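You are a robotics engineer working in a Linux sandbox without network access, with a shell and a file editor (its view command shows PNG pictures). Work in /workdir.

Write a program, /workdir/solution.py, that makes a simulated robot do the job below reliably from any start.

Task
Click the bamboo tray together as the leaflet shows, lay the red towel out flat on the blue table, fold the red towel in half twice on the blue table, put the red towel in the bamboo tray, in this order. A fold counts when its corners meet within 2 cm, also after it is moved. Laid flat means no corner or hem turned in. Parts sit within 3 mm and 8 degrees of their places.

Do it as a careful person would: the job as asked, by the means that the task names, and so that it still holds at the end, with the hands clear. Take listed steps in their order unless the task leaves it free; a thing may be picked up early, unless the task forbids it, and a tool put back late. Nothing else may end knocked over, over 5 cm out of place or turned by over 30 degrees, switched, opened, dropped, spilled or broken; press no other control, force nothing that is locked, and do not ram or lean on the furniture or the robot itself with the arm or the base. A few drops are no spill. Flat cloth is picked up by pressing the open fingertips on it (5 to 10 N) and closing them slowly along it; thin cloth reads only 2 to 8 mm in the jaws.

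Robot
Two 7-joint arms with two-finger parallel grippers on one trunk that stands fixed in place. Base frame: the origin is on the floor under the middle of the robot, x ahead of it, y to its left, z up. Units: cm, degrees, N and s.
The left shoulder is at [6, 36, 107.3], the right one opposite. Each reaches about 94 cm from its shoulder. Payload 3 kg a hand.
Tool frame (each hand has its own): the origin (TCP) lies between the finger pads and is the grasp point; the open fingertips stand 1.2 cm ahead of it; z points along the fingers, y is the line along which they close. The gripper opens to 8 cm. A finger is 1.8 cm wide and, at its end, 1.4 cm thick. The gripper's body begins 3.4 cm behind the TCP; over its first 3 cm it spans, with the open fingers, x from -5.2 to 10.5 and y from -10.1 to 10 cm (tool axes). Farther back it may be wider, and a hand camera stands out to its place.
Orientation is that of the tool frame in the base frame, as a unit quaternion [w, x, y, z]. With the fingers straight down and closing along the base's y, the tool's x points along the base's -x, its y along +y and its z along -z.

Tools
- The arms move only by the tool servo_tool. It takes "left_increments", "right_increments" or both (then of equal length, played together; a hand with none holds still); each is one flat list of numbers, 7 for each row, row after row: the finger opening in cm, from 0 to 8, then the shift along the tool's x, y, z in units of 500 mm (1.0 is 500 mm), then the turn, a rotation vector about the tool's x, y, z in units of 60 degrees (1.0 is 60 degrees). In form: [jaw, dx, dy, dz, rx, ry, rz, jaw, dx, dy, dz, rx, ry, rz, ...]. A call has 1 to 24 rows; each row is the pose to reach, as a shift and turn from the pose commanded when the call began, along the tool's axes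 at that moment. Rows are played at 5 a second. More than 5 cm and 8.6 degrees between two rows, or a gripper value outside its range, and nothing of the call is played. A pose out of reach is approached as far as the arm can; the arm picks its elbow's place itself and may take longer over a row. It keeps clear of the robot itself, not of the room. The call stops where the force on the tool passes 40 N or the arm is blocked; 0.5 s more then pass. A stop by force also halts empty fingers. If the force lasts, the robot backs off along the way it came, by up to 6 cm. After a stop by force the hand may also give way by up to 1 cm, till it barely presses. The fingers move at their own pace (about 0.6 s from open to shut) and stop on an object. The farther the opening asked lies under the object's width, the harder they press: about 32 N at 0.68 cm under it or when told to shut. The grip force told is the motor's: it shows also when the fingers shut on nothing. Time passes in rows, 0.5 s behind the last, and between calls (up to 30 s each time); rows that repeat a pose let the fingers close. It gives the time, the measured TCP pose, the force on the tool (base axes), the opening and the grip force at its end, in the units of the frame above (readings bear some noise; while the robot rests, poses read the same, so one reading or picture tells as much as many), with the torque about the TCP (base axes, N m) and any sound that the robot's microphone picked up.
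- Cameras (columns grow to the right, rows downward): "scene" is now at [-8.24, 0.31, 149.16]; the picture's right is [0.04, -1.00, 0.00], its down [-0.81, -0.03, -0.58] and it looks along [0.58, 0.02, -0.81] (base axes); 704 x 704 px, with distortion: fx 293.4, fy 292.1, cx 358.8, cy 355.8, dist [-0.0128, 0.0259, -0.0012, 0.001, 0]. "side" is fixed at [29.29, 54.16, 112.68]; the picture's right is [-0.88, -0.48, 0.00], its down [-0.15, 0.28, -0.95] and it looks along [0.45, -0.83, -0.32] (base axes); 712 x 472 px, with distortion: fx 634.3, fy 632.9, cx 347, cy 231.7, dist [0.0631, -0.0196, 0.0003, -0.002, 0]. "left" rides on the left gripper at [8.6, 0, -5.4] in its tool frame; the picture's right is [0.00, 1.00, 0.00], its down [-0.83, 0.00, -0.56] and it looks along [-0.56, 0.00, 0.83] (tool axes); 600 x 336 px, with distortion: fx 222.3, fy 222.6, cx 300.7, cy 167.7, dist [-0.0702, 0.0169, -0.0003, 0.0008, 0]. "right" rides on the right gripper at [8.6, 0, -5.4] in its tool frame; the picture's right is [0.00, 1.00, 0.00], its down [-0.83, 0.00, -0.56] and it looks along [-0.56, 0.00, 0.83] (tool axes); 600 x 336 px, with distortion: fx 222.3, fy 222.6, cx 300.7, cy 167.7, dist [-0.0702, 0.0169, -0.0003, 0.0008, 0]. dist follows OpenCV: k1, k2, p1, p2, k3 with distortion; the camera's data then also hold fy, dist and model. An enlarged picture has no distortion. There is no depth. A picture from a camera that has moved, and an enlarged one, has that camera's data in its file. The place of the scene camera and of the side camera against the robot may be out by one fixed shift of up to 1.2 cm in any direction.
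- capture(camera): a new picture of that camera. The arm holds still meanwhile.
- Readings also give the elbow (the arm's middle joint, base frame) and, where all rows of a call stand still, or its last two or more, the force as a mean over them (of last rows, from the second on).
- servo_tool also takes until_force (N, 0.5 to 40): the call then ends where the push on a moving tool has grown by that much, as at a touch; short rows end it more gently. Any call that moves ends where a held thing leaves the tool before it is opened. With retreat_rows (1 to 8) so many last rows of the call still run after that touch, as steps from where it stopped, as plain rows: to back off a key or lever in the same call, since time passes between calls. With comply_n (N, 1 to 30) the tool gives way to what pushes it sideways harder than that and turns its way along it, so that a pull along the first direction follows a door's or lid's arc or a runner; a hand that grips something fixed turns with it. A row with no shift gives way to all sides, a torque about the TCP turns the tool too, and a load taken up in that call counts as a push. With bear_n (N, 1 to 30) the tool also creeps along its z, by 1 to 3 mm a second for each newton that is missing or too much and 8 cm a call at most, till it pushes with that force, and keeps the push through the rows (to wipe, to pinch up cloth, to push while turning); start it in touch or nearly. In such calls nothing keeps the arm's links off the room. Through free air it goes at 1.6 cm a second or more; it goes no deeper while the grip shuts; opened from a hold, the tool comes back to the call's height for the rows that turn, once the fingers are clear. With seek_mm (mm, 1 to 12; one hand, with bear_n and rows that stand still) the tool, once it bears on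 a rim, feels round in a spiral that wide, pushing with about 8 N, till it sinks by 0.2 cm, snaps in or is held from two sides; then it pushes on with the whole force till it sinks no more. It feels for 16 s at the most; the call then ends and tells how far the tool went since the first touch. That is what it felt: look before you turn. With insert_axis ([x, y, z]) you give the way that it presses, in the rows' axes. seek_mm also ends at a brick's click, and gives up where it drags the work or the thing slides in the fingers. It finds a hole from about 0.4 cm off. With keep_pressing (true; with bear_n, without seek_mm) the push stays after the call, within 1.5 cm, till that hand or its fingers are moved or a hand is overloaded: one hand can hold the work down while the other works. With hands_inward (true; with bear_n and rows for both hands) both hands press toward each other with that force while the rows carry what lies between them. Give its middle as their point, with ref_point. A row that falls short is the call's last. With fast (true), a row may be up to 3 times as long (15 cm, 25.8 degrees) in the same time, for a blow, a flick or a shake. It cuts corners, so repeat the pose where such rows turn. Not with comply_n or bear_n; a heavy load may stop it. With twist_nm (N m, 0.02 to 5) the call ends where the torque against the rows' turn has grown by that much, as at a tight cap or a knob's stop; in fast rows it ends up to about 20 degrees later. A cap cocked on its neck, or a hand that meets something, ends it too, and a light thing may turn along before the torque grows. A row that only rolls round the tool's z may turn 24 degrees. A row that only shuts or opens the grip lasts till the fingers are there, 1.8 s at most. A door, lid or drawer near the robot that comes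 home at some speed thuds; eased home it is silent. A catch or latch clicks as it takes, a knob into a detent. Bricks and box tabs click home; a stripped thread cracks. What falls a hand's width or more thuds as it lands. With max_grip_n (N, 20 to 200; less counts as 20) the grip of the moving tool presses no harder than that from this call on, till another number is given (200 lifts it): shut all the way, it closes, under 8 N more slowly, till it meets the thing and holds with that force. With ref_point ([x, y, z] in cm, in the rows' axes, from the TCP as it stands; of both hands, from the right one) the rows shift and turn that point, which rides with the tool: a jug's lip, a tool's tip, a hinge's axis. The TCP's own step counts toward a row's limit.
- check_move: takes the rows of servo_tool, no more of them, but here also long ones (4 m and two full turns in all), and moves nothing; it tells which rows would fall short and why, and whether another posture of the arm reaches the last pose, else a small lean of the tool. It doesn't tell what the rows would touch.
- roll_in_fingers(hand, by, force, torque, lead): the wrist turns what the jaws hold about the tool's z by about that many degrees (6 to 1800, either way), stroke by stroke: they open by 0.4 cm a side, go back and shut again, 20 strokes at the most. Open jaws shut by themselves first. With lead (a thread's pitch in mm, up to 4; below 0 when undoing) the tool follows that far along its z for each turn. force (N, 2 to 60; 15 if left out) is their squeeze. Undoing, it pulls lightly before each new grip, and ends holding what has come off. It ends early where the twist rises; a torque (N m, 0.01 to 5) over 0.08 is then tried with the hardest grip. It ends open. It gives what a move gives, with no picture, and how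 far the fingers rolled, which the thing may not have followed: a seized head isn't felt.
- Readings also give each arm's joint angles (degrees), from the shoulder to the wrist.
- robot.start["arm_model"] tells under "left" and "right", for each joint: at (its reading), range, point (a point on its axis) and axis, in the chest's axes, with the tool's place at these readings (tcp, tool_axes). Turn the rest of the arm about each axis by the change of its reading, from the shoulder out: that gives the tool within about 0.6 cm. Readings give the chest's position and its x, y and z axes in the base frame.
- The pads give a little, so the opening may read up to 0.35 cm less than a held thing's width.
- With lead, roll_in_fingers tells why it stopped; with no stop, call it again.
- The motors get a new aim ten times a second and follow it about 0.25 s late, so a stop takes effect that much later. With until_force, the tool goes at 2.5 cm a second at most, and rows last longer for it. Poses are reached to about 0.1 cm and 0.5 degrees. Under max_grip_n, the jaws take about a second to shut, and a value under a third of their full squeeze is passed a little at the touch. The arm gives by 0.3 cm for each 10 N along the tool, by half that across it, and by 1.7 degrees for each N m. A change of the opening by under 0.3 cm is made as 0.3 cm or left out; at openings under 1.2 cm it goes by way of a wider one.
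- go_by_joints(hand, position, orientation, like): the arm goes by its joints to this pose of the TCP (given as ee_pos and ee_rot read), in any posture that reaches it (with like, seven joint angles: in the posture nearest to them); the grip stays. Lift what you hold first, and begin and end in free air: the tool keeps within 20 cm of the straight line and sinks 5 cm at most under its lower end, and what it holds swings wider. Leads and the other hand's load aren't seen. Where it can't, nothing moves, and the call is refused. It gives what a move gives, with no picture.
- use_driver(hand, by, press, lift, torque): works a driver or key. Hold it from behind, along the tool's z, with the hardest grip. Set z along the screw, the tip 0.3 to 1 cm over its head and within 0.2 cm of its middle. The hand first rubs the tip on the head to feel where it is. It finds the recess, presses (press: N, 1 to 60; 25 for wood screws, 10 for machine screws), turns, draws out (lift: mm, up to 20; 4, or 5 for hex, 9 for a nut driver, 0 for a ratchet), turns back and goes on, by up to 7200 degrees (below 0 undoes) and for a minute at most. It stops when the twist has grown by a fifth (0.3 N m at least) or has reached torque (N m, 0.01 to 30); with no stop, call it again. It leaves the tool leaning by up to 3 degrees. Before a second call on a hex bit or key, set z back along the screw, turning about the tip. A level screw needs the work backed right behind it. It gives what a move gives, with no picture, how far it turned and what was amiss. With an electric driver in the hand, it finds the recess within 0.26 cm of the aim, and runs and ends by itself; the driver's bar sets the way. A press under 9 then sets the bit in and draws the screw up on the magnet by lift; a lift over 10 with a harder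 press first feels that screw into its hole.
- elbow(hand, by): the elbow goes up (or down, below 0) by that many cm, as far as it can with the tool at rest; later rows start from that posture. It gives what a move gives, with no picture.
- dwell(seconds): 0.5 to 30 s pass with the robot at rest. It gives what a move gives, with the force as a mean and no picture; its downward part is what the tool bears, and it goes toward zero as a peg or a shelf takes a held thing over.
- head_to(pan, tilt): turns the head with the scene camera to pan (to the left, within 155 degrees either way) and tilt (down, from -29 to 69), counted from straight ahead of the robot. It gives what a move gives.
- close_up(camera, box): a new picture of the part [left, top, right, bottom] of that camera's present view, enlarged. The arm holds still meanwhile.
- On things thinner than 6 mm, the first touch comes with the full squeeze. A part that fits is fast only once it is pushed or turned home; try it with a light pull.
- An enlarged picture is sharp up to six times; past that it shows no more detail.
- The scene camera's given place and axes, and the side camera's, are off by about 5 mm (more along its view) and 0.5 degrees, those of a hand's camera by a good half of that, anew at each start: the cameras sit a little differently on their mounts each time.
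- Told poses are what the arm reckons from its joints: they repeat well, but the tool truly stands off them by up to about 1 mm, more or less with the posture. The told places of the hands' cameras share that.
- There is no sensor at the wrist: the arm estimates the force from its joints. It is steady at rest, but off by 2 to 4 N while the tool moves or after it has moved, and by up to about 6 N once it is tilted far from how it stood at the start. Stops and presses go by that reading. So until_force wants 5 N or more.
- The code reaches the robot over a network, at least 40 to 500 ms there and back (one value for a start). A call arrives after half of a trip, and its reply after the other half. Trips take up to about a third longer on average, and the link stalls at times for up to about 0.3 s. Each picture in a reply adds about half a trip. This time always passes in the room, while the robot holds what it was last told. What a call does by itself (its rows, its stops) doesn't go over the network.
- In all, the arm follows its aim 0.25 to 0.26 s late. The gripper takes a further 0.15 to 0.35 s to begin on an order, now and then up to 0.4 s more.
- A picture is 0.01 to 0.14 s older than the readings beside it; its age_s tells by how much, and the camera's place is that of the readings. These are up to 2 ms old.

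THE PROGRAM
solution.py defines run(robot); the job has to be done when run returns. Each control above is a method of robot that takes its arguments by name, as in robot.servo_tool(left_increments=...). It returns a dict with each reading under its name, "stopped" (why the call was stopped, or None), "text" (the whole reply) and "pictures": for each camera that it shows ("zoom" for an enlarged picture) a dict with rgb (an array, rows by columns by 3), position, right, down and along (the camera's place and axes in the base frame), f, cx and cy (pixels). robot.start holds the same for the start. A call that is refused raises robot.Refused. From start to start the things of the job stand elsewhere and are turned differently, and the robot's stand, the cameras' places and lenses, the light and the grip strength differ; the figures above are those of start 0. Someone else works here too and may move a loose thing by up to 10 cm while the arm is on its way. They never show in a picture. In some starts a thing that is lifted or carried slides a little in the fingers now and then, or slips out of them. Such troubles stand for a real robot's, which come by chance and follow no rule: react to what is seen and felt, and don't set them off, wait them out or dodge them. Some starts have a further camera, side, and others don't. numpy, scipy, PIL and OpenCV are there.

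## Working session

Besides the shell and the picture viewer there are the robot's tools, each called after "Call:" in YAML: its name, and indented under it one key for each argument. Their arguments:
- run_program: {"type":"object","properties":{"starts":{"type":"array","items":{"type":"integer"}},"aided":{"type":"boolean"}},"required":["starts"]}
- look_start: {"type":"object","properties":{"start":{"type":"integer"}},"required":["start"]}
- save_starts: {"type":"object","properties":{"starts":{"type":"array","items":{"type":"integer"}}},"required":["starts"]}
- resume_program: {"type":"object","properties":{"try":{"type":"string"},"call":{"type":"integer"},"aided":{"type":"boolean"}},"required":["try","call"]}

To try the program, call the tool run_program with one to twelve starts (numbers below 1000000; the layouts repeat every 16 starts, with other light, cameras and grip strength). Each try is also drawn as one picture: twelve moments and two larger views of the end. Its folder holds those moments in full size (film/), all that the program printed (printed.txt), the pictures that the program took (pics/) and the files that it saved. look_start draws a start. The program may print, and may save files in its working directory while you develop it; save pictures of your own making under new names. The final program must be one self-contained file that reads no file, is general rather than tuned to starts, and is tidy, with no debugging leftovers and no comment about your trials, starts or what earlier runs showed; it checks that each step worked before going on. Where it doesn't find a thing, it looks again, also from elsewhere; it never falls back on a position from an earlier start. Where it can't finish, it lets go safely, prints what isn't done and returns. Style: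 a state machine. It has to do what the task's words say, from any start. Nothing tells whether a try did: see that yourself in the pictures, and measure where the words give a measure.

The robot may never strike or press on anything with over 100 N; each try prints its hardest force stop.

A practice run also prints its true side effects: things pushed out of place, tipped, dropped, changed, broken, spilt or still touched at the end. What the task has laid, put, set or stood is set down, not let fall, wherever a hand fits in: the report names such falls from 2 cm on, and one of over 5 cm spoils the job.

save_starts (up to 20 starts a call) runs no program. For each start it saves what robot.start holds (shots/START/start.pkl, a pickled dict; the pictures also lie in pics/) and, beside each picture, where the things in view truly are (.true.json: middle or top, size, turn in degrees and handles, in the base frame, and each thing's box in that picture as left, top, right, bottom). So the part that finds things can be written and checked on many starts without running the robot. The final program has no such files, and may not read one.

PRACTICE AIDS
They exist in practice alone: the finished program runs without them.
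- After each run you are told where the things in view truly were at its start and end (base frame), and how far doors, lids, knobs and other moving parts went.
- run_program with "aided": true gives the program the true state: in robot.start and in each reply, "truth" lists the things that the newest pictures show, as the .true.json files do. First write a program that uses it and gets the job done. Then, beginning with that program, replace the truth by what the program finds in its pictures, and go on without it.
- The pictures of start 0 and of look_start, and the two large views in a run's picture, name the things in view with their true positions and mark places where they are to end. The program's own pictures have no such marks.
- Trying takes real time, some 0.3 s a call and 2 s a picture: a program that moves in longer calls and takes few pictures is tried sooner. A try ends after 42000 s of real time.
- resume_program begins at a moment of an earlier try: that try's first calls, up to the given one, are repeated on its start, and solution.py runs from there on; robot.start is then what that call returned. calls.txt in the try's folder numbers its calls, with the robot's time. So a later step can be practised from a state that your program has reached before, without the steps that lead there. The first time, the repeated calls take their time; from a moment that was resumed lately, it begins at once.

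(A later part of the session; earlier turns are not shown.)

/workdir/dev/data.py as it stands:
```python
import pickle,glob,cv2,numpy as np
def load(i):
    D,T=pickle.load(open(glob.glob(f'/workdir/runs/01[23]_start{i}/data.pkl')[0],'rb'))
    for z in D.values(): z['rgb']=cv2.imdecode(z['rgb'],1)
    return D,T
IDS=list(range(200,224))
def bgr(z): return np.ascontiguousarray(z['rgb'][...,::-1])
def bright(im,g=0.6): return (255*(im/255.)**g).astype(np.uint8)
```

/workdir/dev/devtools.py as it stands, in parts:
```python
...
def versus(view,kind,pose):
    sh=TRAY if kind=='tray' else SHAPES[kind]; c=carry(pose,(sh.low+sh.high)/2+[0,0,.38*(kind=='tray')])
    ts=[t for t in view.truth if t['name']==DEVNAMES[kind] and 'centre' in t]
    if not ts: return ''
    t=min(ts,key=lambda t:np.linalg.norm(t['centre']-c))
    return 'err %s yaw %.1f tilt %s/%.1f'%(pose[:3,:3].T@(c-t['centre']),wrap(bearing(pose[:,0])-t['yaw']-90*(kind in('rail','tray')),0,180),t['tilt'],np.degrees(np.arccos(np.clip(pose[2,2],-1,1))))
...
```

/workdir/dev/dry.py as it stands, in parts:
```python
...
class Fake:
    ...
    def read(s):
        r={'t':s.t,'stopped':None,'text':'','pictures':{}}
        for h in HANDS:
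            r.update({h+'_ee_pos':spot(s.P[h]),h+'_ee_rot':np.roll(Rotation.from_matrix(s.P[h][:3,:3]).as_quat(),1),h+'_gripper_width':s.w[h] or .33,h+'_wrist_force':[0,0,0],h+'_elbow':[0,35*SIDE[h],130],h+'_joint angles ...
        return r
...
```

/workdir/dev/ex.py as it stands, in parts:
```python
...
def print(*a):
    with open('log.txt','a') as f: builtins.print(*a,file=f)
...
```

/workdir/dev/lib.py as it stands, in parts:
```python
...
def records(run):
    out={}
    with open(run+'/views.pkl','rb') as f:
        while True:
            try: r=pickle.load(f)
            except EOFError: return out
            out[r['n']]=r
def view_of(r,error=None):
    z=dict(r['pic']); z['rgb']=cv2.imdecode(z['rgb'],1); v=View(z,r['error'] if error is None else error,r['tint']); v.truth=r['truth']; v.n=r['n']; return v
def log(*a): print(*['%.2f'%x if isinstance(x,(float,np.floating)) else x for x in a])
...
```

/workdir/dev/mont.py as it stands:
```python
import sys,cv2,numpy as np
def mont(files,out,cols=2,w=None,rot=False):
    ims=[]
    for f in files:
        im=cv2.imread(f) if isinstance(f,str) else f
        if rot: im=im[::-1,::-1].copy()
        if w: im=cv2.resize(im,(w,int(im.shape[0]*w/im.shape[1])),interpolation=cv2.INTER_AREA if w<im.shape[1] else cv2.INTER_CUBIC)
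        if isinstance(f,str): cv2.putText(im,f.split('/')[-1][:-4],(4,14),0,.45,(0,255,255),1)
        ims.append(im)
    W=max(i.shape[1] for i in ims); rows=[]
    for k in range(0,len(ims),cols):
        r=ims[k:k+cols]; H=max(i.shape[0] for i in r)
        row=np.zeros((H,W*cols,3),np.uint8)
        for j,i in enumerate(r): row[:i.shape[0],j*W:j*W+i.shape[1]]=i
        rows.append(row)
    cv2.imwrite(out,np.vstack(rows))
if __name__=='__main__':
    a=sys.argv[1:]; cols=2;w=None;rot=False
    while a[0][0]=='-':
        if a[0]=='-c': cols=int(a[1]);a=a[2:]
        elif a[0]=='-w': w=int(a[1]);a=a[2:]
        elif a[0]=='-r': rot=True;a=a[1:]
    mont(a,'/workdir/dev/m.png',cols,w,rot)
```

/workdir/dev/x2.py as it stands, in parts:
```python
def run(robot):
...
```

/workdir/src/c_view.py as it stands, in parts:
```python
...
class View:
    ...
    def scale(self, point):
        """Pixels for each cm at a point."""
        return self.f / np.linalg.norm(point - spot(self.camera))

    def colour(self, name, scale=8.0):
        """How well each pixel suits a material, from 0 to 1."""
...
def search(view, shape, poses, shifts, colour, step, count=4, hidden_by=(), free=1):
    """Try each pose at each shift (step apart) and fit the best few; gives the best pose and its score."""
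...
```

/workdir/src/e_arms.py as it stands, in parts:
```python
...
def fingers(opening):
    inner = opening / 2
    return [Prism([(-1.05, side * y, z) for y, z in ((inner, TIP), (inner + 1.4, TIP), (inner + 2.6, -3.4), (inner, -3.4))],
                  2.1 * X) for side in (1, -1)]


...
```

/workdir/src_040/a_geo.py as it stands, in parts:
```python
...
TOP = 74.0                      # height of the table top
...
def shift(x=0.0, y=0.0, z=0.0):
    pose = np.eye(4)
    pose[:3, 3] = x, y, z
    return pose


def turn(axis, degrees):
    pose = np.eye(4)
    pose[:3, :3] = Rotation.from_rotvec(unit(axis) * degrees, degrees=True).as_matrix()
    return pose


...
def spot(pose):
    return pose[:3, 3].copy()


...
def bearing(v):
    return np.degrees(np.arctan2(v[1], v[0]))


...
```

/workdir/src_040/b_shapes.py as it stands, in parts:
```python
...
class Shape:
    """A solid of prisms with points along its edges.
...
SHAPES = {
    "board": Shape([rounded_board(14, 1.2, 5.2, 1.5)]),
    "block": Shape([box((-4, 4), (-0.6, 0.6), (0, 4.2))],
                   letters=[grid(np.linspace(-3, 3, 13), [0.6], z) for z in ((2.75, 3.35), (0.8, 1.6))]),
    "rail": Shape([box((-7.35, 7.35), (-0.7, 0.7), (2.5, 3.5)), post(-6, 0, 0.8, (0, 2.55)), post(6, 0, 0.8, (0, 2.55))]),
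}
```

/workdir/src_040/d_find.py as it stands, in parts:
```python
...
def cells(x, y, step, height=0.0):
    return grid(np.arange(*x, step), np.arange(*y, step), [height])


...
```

```bash
cd /workdir; cat src/a_geo.py src/e_arms.py src/g_place.py
```

```text
"""Click the bamboo tray together, lay the towel flat, fold it twice and put it in the tray.

Lengths are in cm, angles in degrees; a pose is a 4 x 4 matrix in the base frame.
"""
import collections
import contextlib
import itertools
import re

import cv2
import numpy as np
from scipy.optimize import least_squares
from scipy.spatial.transform import Rotation

X, Y, Z = np.eye(3)
HANDS = ("left", "right")
SIDE = {"left": 1, "right": -1}
TOP = 74.0                      # height of the table top
TABLE_SIZE = (72.4, 130.4)       # its blue face
RIM = 2.5                       # height of the tray's rim
FLOOR = 0.6                     # height of its floor and of its slots' floors
TIP = 1.2                       # the fingertips stand this far ahead of the TCP


class Trouble(Exception):
    """A step did not work out."""


class Slip(Trouble):
    """What a hand held has left its fingers."""


# ---------------------------------------------------------------- geometry

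def unit(v):
    return np.asarray(v, float) / np.linalg.norm(v)


def shift(x=0.0, y=0.0, z=0.0):
    pose = np.eye(4)
    pose[:3, 3] = x, y, z
    return pose


def turn(axis, degrees):
    pose = np.eye(4)
    pose[:3, :3] = Rotation.from_rotvec(unit(axis) * degrees, degrees=True).as_matrix()
    return pose


def motion(six):
    """The pose for a shift and a rotation vector."""
    pose = shift(*six[:3])
    pose[:3, :3] = Rotation.from_rotvec(np.radians(six[3:])).as_matrix()
    return pose


def difference(a, b):
    """Shift and rotation vector that lead from pose a to pose b, in the axes of a."""
    step = inverse(a) @ b
    return np.r_[step[:3, 3], Rotation.from_matrix(step[:3, :3]).as_rotvec(degrees=True)]


def apart(a, b):
    """Distance and angle between two poses."""
    return np.linalg.norm(difference(a, b).reshape(2, 3), axis=1)


def inverse(pose):
    return np.linalg.inv(pose)


def carry(pose, points):
    return np.asarray(points, float) @ pose[:3, :3].T + pose[:3, 3]


def spot(pose):
    return pose[:3, 3].copy()


def placed(pose, point):
    """The same orientation at another point."""
    return shift(*(np.asarray(point) - spot(pose))) @ pose


def bearing(v):
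    return np.degrees(np.arctan2(v[1], v[0]))


def toward(degrees):
    return turn(Z, degrees)[:3, 0]


def wrap(degrees, middle=0.0, period=360.0):
    return (degrees - middle + period / 2) % period + middle - period / 2


def grid(*axes):
    return np.stack(np.meshgrid(*axes, indexing="ij"), -1).reshape(-1, len(axes))


# ---------------------------------------------------------------- arms

EASY_POSTURE = [-27, -42, 0, 155, 0, 67, -26]       # of a parked arm


def hand_at(point, heading, lean=0.0):
    """Fingers down, the camera on the side of the heading; with lean the wrist moves to that side."""
    return shift(*point) @ turn(Z, heading) @ turn(X, 180) @ turn(Y, -lean)


def tips_at(point, heading, lean=np.zeros(3)):
    """The fingertips at a point; lean is a level vector, in degrees, along which the wrist leans over."""
    return motion(np.r_[point, np.cross(Z, lean)]) @ hand_at(TIP * Z, heading)


def tips(pose):
    return carry(pose, TIP * Z)


def raised(pose, height):
    return shift(0, 0, height) @ pose


def shoulder(hand):
    return np.array([6.0, 36.0 * SIDE[hand], 107.3])


def beyond_shoulder(hand, points):
    """From the shoulder to points, seen from above."""
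    return (points - shoulder(hand)) * [1, 1, 0]


def slant(pose):
    """The rotation vector that tips a tool from straight down to its direction."""
    axis = np.cross(-Z, pose[:3, 2])
    return unit(axis + 1e-9 * X) * np.degrees(np.arccos(np.clip(-pose[2, 2], -1, 1)))


def winding(hand, pose):
    """How far the wrist is wound outward from the camera facing its shoulder; about -120 to 210 is in reach."""
    upright = motion(np.r_[0, 0, 0, -slant(pose)]) @ pose
    return wrap(-SIDE[hand] * (bearing(upright[:3, 0]) - bearing(shoulder(hand) - spot(pose))), 45)


def outreach(hand, pose):
    """From the shoulder to the wrist."""
    return carry(pose, -21 * Z) - shoulder(hand)


def strain(hand, pose):
    """Zero for a pose that the arm reaches with ease, about 1 at its limits."""
    stretch = np.linalg.norm(outreach(hand, pose))
    return (max(0, stretch - 72, 31 - stretch) / 5) ** 2 + max(0, (abs(winding(hand, pose) - 45) - 120) / 35) ** 2


def reaching(hand, point):
    """How a wrist has to lean toward its shoulder for the fingertips to reach a point with ease."""
    way = unit((shoulder(hand) - point) * [1, 1, 0])
    return way * next((lean for lean in range(0, 70, 2)
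                       if np.linalg.norm(outreach(hand, tips_at(point, 0, lean * way))) < 74), 70)


def fingers(opening):
    inner = opening / 2
    return [Prism([(-1.05, side * y, z) for y, z in ((inner, TIP), (inner + 1.4, TIP), (inner + 2.6, -3.4), (inner, -3.4))],
                  2.1 * X) for side in (1, -1)]


def touching(pose, opening):
    """A pose raised or lowered till its lowest fingertip just meets the table."""
    return raised(pose, TOP - carry(pose, grid((-0.9, 0.9), (-opening / 2 - 1.4, opening / 2 + 1.4), [TIP]))[:, 2].min())


def hand_shape(opening):
    return Shape([box((-5.2, 5.2), (-10.1, 10.1), (-10, -3.4)), box((5, 10.5), (-2.5, 2.5), (-10, -3.4)),
                  box((-5.5, 5.5), (-5.5, 5.5), (-28, -10)), *fingers(opening)], pitch=0.8)


def gap(shape, pose, others):
    """The least distance from a shape to other things (shape, pose); below zero where they overlap."""
    least = np.inf
    for other, other_pose in others:
        between = inverse(other_pose) @ pose
        least = min(least, other.distance(carry(between, shape.points)).min(),
                    shape.distance(carry(inverse(between), other.points)).min())
    return least


class Arms:
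    """Moves the hands through poses of the base frame."""

    def __init__(self, robot):
        self.robot, self.reading = robot, robot.start
        self.jaw = dict.fromkeys(HANDS, 8.0)
        self.clicks = 0             # how often something was heard to click home

    def pose(self, hand):
        pose = shift(*self.reading[hand + "_ee_pos"])
        pose[:3, :3] = Rotation.from_quat(np.roll(self.reading[hand + "_ee_rot"], -1)).as_matrix()
        return pose

    def width(self, hand):
        return self.reading[hand + "_gripper_width"]

    def force(self, hand): return np.array(self.reading[hand + "_wrist_force"])  #DEV
    def increments(self, plan):
        return {hand + "_increments": [float(value) for jaw, pose in rows
                                       for value in (jaw, *difference(self.pose(hand), pose) / np.repeat([50, 60], 3))]
                for hand, rows in plan.items()}

    def play(self, plan, **options):
        """One call of rows (opening, pose) for each hand in the plan; tells whether it ran to its end."""
        self.reading = self.robot.servo_tool(**self.increments(plan), **options)
        self.jaw.update({hand: rows[-1][0] for hand, rows in plan.items()})
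        self.clicks += bool(re.search("heard:.*(snap|click)", self.reading["text"]))
        note(self, plan, options)  #DEV
        if "left the tool" in (self.reading["stopped"] or ""):
            raise Slip("what the hand held has slipped out of it")
        return not self.reading["stopped"]

    def follow(self, paths, step=4.5, jaw=None, rest=0, **options):
        """Lead hands through their lists of poses, all together; tells whether they arrived."""
        self.jaw.update({hand: jaw for hand in paths if jaw is not None})
        limits = np.array([step, 20.0 if step > 5 else 8.0])
        if step > 5:
            options["fast"] = True
        waypoints = list(zip(*paths.values()))
        while waypoints:
            now, rows = [self.pose(hand) for hand in paths], []
            for goals in waypoints:
                count = max(1, *(int(np.ceil((apart(a, b) / limits).max() - 0.05)) for a, b in zip(now, goals)))
                rows += [[a @ motion(difference(a, b) * (k + 1) / count) for a, b in zip(now, goals)]
                         for k in range(count)]
                now = goals
            rows += rows[-1:] * rest if len(rows) + rest <= 24 else []
            rows, waypoints = rows[:24], rows[24:]
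            plan = {hand: [(self.jaw[hand], row[k]) for row in rows] for k, hand in enumerate(paths)}
            if not self.play(plan, **options):
                return False
            slack = [6, 20] if waypoints else [0.8, 3]
            if any(np.any(apart(self.pose(hand), plan[hand][-1][1]) > slack) for hand in paths):
                return False
        return True

    def can_follow(self, paths):
        """Whether the robot reckons that the hands get through their poses; nothing moves."""
        plan = {hand: [(self.jaw[hand], pose) for pose in poses] for hand, poses in paths.items()}
        try:
            text = self.robot.check_move(**self.increments(plan))["text"]
            if "fall short" in text: log("    check", text[:330])  #DEV
            return "fall short" not in text
        except self.robot.Refused as refusal:
            log("    check refused", refusal)  #DEV
            return False

    def move(self, hand, *poses, **options):
        return self.follow({hand: poses}, **options)

    def rise(self, hands, height, **options):
        return self.follow({hand: [raised(self.pose(hand), height)] for hand in hands}, **options)

    def grip(self, hands, opening, **options):
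        self.play({hand: [(opening, self.pose(hand))] for hand in hands}, **options)

    def route(self, hand, goal, height):
        """Poses up to a height, across with the wrist unwinding the way it can, and down to the goal."""
        start = self.pose(hand)
        a, b = (np.r_[spot(pose)[:2], max(height, pose[2, 3]), slant(pose), winding(hand, pose)] for pose in (start, goal))
        poses = []
        for share in np.linspace(0, 1, 4):
            state = a + (b - a) * share
            heading = bearing(shoulder(hand) - state[:3]) - SIDE[hand] * state[6]
            poses.append(motion(state[:6]) @ hand_at((0, 0, 0), heading))
        return poses + [goal]

    def travel(self, goals, height=TOP + 16, step=9.0, jaw=None):
        """Bring hands to poses in free air, changing an arm's posture if it falls short."""
        if not self.follow({hand: self.route(hand, goal, height) for hand, goal in goals.items()}, step, jaw, rest=1):
            if self.reading["stopped"]:
                raise Trouble("a hand was stopped on its way: " + self.reading["stopped"])
        for hand, goal in goals.items():
            if np.any(apart(self.pose(hand), goal) > [0.8, 3]) and not self.move(hand, goal):
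                self.rise([hand], max(0, height + 6 - self.pose(hand)[2, 3]))
                self.repose(hand, raised(goal, max(0, height + 6 - goal[2, 3])))
                if not self.move(hand, goal):
                    raise Trouble(f"the {hand} hand does not reach its goal")

    def repose(self, hand, goal, like=None):
        """Go to a pose by the joints, which frees an arm from an awkward posture."""
        w_last = Rotation.from_matrix(goal[:3, :3]).as_quat()
        try:
            self.reading = self.robot.go_by_joints(hand=hand, position=spot(goal).tolist(),
                                                   orientation=np.roll(w_last, 1).tolist(), **({"like": like} if like else {}))
            note(self, {}, "joints")  #DEV
        except self.robot.Refused as refusal:
            raise Trouble(f"the {hand} arm finds no posture: {refusal}")

    def reach_out(self, hand):
        """Swing an elbow forward over its shoulder; led round the outside, it could not follow the hand inward."""
        self.repose(hand, hand_at((68, 36 * SIDE[hand], 100), 180), [0, 17, 0, 106, 0, 57, 0])

    def park(self, hands=HANDS, jaw=None):
        """Take hands out to the sides, clear of the table and of the scene camera's view."""
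        goals, step = {hand: hand_at((35, 50 * SIDE[hand], 108), 180) for hand in hands}, 9
        for hand, goal in goals.items():
            if abs(self.reading[hand + "_joint angles"][0]) > 100 and self.reading[hand + "_elbow"][2] < 120:
                log("  low elbow", hand, self.reading[hand + "_elbow"], self.reading[hand + "_joint angles"])  #DEV
                step = 3
                self.rise([hand], max(0, TOP + 20 - self.pose(hand)[2, 3]), step=step)
                with contextlib.suppress(Trouble):
                    self.repose(hand, goal, EASY_POSTURE)
        away = {hand: goal for hand, goal in goals.items() if np.any(apart(self.pose(hand), goal) > [1, 3])}
        if away:
            self.travel(away, TOP + 22, step, jaw)
        for hand, goal in goals.items():
            twisted = np.abs(np.subtract(self.reading[hand + "_joint angles"], EASY_POSTURE)).max() > 60
            if twisted or SIDE[hand] * self.reading[hand + "_elbow"][1] < 27:
                self.repose(hand, goal, EASY_POSTURE)


# ---------------------------------------------------------------- the workplace

# The leaflet's steps: the part and where it sits in the tray's frame.
SITES = [("board", shift(15.4, 0, FLOOR) @ turn(Z, 90)),
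         ("block", shift(-15.4, 0, FLOOR) @ turn(Z, 90)),
         ("rail", shift(0, 11.7, RIM)),
         ("rail", shift(0, -11.7, RIM))]
SURE = 1.0                      # score of a thing that is seen well
HALF_TURN = turn(Z, 180)


class Workplace:
    """What is known of the table and the things on it, and the states that find them."""

    def __init__(self, robot):
        self.arms = Arms(robot)
        self.eyes = Eyes(robot, self.arms)
        self.table = self.leaflet = self.tray = None
        self.seated = []            # indices of the sites that are done
        self.loose = []             # (kind, pose) of the parts on the table, the next one first
        self.held = None            # pose of the held part in the frame of the right tool

    @property
    def front(self):
        return self.table[0, 3]

    def bare(self, points, margin):
        """Which points lie on the table, in front of the leaflet or beside it."""
        local = carry(inverse(self.leaflet), points)
        return on_table(self.table, points, margin) & ((local[..., 0] < -margin) | (np.abs(local[..., 1]) > 23 + margin))

    def seated_parts(self):
        return [(SHAPES[SITES[k][0]], self.tray @ SITES[k][1]) for k in self.seated]

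    def surroundings(self, loose):
        return [(BEHIND_LEAFLET, self.leaflet)] + [(SHAPES[kind], pose) for kind, pose in loose]

    def obstacles(self):
        """All that a hand must keep clear of, but for the next part."""
        return self.surroundings(self.loose[1:]) + [(TRAY_WALLS, self.tray)] + self.seated_parts()

    def own_hand(self):
        return Shape(fingers(self.arms.width("right")), pitch=2), self.arms.pose("right")

    def look_round(self):
        """Find the table, the leaflet and the tray with the scene camera."""
        self.arms.park(jaw=8.0)
        for pan, tilt in ((0, 42), (-12, 46), (8, 38)):
            self.eyes.aim_head(pan, tilt)
            view = self.eyes.scene((26, 118), (-84, 74))
            self.table, table_score = find_table(view)
            self.leaflet, _ = find_leaflet(view, self.table)
            self.tray, tray_score = find_tray(view, self.table)
            log("table", table_score, spot(self.table), "tray", tray_score)  #DEV
            if table_score > 0.5 and tray_score > SURE:
                return self.calibrate
        raise Trouble("the table and the tray are not in sight")

    def tray_in(self, view, hidden_by=()):
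        """The tray's pose in a view, near its last one or as far off as someone may have moved it."""
        found = [search(view, TRAY, [self.tray @ turn(Z, yaw) for yaw in np.linspace(-1.5 * reach, 1.5 * reach, count)],
                        cells((-reach, reach + 0.1), (-reach, reach + 0.1), step), view.colour("tray"), step, 1, hidden_by)
                 for reach, count, step in ((2, 5, 0.25), (12, 13, 0.6))]
        pose, score = max(found, key=lambda item: item[1])
        log("  tray in view", view.n, score, difference(self.tray, pose)[[0, 1, 5]], versus(view, "tray", pose))  #DEV
        if score < SURE:
            raise Trouble("the tray is not where it was")
        return pose

    def follow_tray(self):
        """Check with the scene camera whether the tray still stands where it did."""
        x, y, _ = spot(self.tray)
        pose = self.tray_in(self.eyes.scene((x - 30, x + 30), (y - 30, y + 30)), self.seated_parts())
        if np.any(apart(pose, self.tray) > [0.8, 2]):
            self.tray = pose

    def calibrate(self):
        """Learn the mounting errors of the right hand's camera and the scene camera from the tray."""
        views, middle = [], np.minimum(spot(self.tray), [66, 99, 99])
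        for distance, heading, lean, aside in ((40, 180, -10, (0, 4)), (28, 100, -15, (0, 0)),
                                               (28, 260, 10, (0, 0)), (20, 320, 0, (-8, 0))):
            self.arms.travel({"right": looking_at(middle + [*aside, RIM], distance, heading, lean)})
            views.append((self.eyes.hand("right"), [self.own_hand()]))
        self.tray = self.tray_in(*views[0])
        numbers, shares = fit(lambda n: [(view, view.told @ motion(n[:6]), TRAY, slid(self.tray, n[6:]), hidden)
                                         for view, hidden in views],
                              np.array([0.3, 0.3, 0.5, 0.35, 0.35, 0.35, 1, 1, 2]), (16, 10, 6, 4, 2.5, 1.5))
        log("calibrated", numbers[:6], np.array(shares), versus(views[0][0], "tray", slid(self.tray, numbers[6:])))  #DEV
        if min(shares) < 0.5:
            return self.look_round
        self.eyes.error["right"], self.tray = numbers[:6], slid(self.tray, numbers[6:])
        self.arms.park(["right"])
        view = self.eyes.scene((26, 118), (-84, 74))
        numbers, shares = fit(lambda n: [(view, view.told @ motion(n[:6]), shape, pose, ()) for shape, pose in
                                         ((TRAY, self.tray), (TABLE, slid(self.table, n[6:])))],
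                              np.array([0.9, 0.9, 0.9, 0.5, 0.5, 0.5, 2, 2, 0.2]), (9, 6, 4, 2.5, 1.5))
        log("scene", numbers[:6], np.array(shares), spot(slid(self.table, numbers[6:])))  #DEV
        if shares[0] < 0.5:
            return self.look_round
        self.eyes.error["scene"], self.table = numbers[:6], slid(self.table, numbers[6:])
        view.camera = view.told @ motion(numbers[:6])
        self.leaflet, _ = find_leaflet(view, self.table)
        self.calibrated = True
        return self.carry_on

    def way_is_clear(self, goal):
        way = np.r_[spot(goal)[:2] - spot(self.tray)[:2], wrap(bearing(goal[:3, 0]) - bearing(self.tray[:3, 0]))]
        others = self.surroundings(self.loose)
        least = min(1.5, gap(TRAY, self.tray, others) - 0.1)
        return all(gap(TRAY, slid(self.tray, way * share), others) > least for share in np.linspace(0.1, 1, 10))

    def slide_tray(self, goal):
        """Take the tray by a side (its rail, once that is on) and slide it to a pose."""
        arms = self.arms
        grips = [shift(*spot(SITES[k][1])) @ hand_at((0, 0, 3.0 if k in self.seated else -0.2), heading)
                 for k in (2, 3) for heading in (0, 180)]
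        swing = wrap(bearing(goal[:3, 0]) - bearing(self.tray[:3, 0]))
        others = self.surroundings(self.loose)

        def cost(grip):
            wound = abs(winding("right", goal @ grip) - winding("right", self.tray @ grip) - swing) > 120
            return 9 * wound + sum(strain("right", tray @ grip) + max(0, 1 - gap(hand_shape(4), tray @ grip, others))
                                   for tray in (self.tray, goal))

        grip = min(grips, key=cost)
        arms.travel({"right": raised(self.tray @ grip, 14)}, jaw=4.5)
        self.tray = self.tray_in(self.eyes.hand("right"), [self.own_hand(), *self.seated_parts()])
        arms.move("right", raised(self.tray @ grip, 3))
        if not arms.move("right", self.tray @ grip, step=1.5, until_force=10):
            raise Trouble("the hand does not get down to the tray")
        arms.grip(["right"], 0)
        if abs(arms.width("right") - 1.4) > 0.35:
            raise Trouble("the tray is not in the fingers")
        way = np.r_[spot(goal)[:2] - spot(self.tray)[:2], wrap(bearing(goal[:3, 0]) - bearing(self.tray[:3, 0]))]
        arms.move("right", *(slid(self.tray, way * share) @ grip for share in np.linspace(0.1, 1, 10)), step=2)
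        self.tray = slid(self.tray, way)
        arms.grip(["right"], 4.5)
        arms.rise(["right"], 14)
        self.tray = self.tray_in(self.eyes.hand("right"), [self.own_hand(), *self.seated_parts()])
```

```bash
cd /workdir/dev; cat > up1.py <<'E'
from lib import *
import re,multiprocessing as mp
def one(run):
    out=[]
    R=records(run); L=open(run+'/log.txt').read().split('\n')
    kind=None; last=None
    for l in L:
        m=re.search(r'== pick (\d)',l)
        if m: kind='rail' if int(m[1])>=2 else None
        if '044' in run: kind='rail'
        m=re.search(r'close (\d+) ([\d.]+)',l)
        if m and kind=='rail':
            n=int(m[1]); r=R[n]; v=view_of(r); sc=float(m[2])
            hand=(Shape(fingers(r['width']['right']),pitch=2),r['pose']['right'])
            p=spot(r['pose']['right'])*[1,1,0]+TOP*Z
            col=v.colour('rail',v.scale(p))
            h=bearing(r['pose']['right'][:3,0])
            res=[]
            for roll,z in ((180,3.5),(0,0)):
                poses=[shift(p[0],p[1],TOP+z)@turn(Z,h+y)@turn(X,roll) for y in range(-9,10,3)]
                pose,s=search(v,SHAPES['rail'],poses,cells((-8,8.1),(-8,8.1),.3),col,.3,2,[hand])
                res.append(s)
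                if roll==180: up=pose
            out.append('%s %d close %.2f up %.2f stand %.2f %s | %s'%(run[-12:],n,sc,*res,spot(up),versus(v,'rail',up)))
    return out
if __name__=='__main__':
    with mp.Pool(6) as P:
        for o in P.map(one,sorted(glob.glob('/workdir/runs/%s_*'%sys.argv[1]))): print('\n'.join(o))
E
python3 up1.py 044; python3 up1.py 040 | cut -c1-70
```

```text
044_start388 12 close 0.75 up 1.23 stand 0.72 [58.34 -9.71 77.5 ] | err [ 0.11 -0.14 -0.05] yaw -0.6 tilt 180/180.0
044_start389 18 close 0.66 up 1.11 stand 0.91 [ 54.93 -15.42  77.5 ] | err [-0.06  0.05 -0.05] yaw 0.0 tilt 180/180.0
044_start389 19 close 0.90 up 1.11 stand 0.88 [ 54.93 -15.4   77.5 ] | err [-0.07  0.08 -0.05] yaw 0.0 tilt 180/180.0
044_start389 22 close 1.26 up 1.05 stand 0.62 [ 54.59 -14.99  77.5 ] | err [-0.12 -0.79 -0.95] yaw -0.2 tilt 94/180.0
044_start391 12 close 0.54 up 0.79 stand 0.70 [ 57.57 -11.89  77.5 ] | 
044_start391 15 close 0.57 up 0.92 stand 0.70 [ 57.38 -11.77  77.5 ] | 
044_start394 12 close 0.88 up 1.13 stand 0.85 [58.78 -6.16 77.5 ] | err [-0.2   0.12 -0.05] yaw 0.1 tilt 180/180.0
044_start394 15 close 0.90 up 1.14 stand 0.90 [58.44 -5.7  77.5 ] | 
044_start394 18 close 0.91 up 1.15 stand 0.89 [58.46 -5.7  77.5 ] | 
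044_start394 21 close 0.86 up 1.13 stand 0.84 [58.36 -6.6  77.5 ] | err [-0.16  0.02 -0.05] yaw 0.1 tilt 180/180.0
044_start397 12 close 0.91 up 1.26 stand 0.86 [57.4  -5.61 77.5 ] | err [-0.09  0.03 -0.05] yaw -0.4 tilt 180/180.0
044_start397 15 close 1.26 up 0.73 stand 0.84 [56.79 -6.9  77.5 ] | err [-0.08 -1.23 -0.95] yaw -0.3 tilt 94/180.0
044_start397 18 close 1.20 up 0.75 stand 0.63 [ 58.81 -12.42  77.5 ] | err [-4.54  1.05 -0.95] yaw 0.1 tilt 94/180.0
044_start398 12 close 0.89 up 1.28 stand 0.90 [ 61.24 -18.04  77.5 ] | 
044_start398 15 close 1.26 up 0.75 stand 0.80 [ 60.45 -19.15  77.5 ] | err [-0.01 -1.16 -0.95] yaw 0.2 tilt 94/180.0
040_start384 36 close 1.31 up 0.80 stand 0.82 [ 49.44 -16.51  77.5 ] |
040_start384 45 close 0.55 up 0.63 stand 0.60 [ 80.16 -14.52  77.5 ] |
040_start384 51 close 0.55 up 0.64 stand 0.63 [ 80.2  -14.54  77.5 ] |
040_start384 54 close 0.61 up 0.82 stand 0.62 [57.2   0.04 77.5 ] | er
040_start385 21 close 1.39 up 1.10 stand 1.38 [ 46.26 -16.5   77.5 ] |
040_start385 27 close 1.20 up 0.64 stand 0.69 [75.1  -5.47 77.5 ] | er
040_start386 21 close 1.02 up 0.66 stand 0.79 [54.18 -3.53 77.5 ] | er
040_start386 27 close 1.05 up 0.69 stand 0.78 [ 53.76 -10.31  77.5 ] |
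040_start386 30 close 1.08 up 0.70 stand 0.75 [ 54.07 -13.7   77.5 ] |
040_start387 23 close 1.25 up 0.82 stand 0.91 [ 58.26 -18.91  77.5 ] |
040_start387 32 close 0.30 up 0.31 stand 0.38 [75.52 -1.01 77.5 ] | er
040_start387 41 close 1.27 up 0.65 stand 0.53 [68.78  2.81 77.5 ] | er
040_start388 21 close 1.12 up 0.67 stand 0.63 [56.33 -5.62 77.5 ] | er
040_start388 27 close 1.17 up 0.88 stand 0.77 [46.35 -1.46 77.5 ] | er
040_start390 23 close 1.29 up 0.73 stand 0.58 [ 62.82 -13.25  77.5 ] |
040_start390 29 close 1.22 up 0.85 stand 0.77 [67.96  0.71 77.5 ] | er
040_start392 21 close 1.34 up 0.81 stand 0.73 [ 46.8  -22.17  77.5 ] |
040_start392 29 close 0.80 up 0.53 stand 0.58 [ 60.55 -15.47  77.5 ] |
040_start392 33 close 1.34 up 0.81 stand 0.77 [ 60.27 -15.99  77.5 ] |
040_start393 32 close 1.40 up 1.13 stand 1.39 [56.26 -4.46 77.5 ] | er
040_start393 38 close 1.08 up 0.62 stand 0.55 [63.44 11.33 77.5 ] | er
040_start394 26 close 1.08 up 0.73 stand 0.76 [61.66 -3.85 77.5 ] | er
040_start394 32 close 1.25 up 0.95 stand 0.82 [ 53.02 -21.63  77.5 ] |
040_start394 35 close 1.16 up 0.77 stand 0.65 [ 58.99 -14.92  77.5 ] |
040_start394 38 close 1.19 up 0.73 stand 0.68 [ 55.06 -17.62  77.5 ] |
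040_start397 23 close 1.26 up 0.73 stand 0.84 [56.61 -7.48 77.5 ] | er
040_start397 29 close 1.27 up 0.84 stand 0.84 [56.5  9.5 77.5] | err [
040_start398 23 close 1.21 up 0.83 stand 0.83 [ 68.38 -27.27  77.5 ] |
040_start398 35 close 1.22 up 0.76 stand 0.72 [61.45 -3.45 77.5 ] | er
040_start399 26 close 1.08 up 0.68 stand 0.62 [ 48.5  -24.96  77.5 ] |
040_start399 32 close 1.24 up 0.71 stand 0.66 [53.1  -9.06 77.5 ] | er
```

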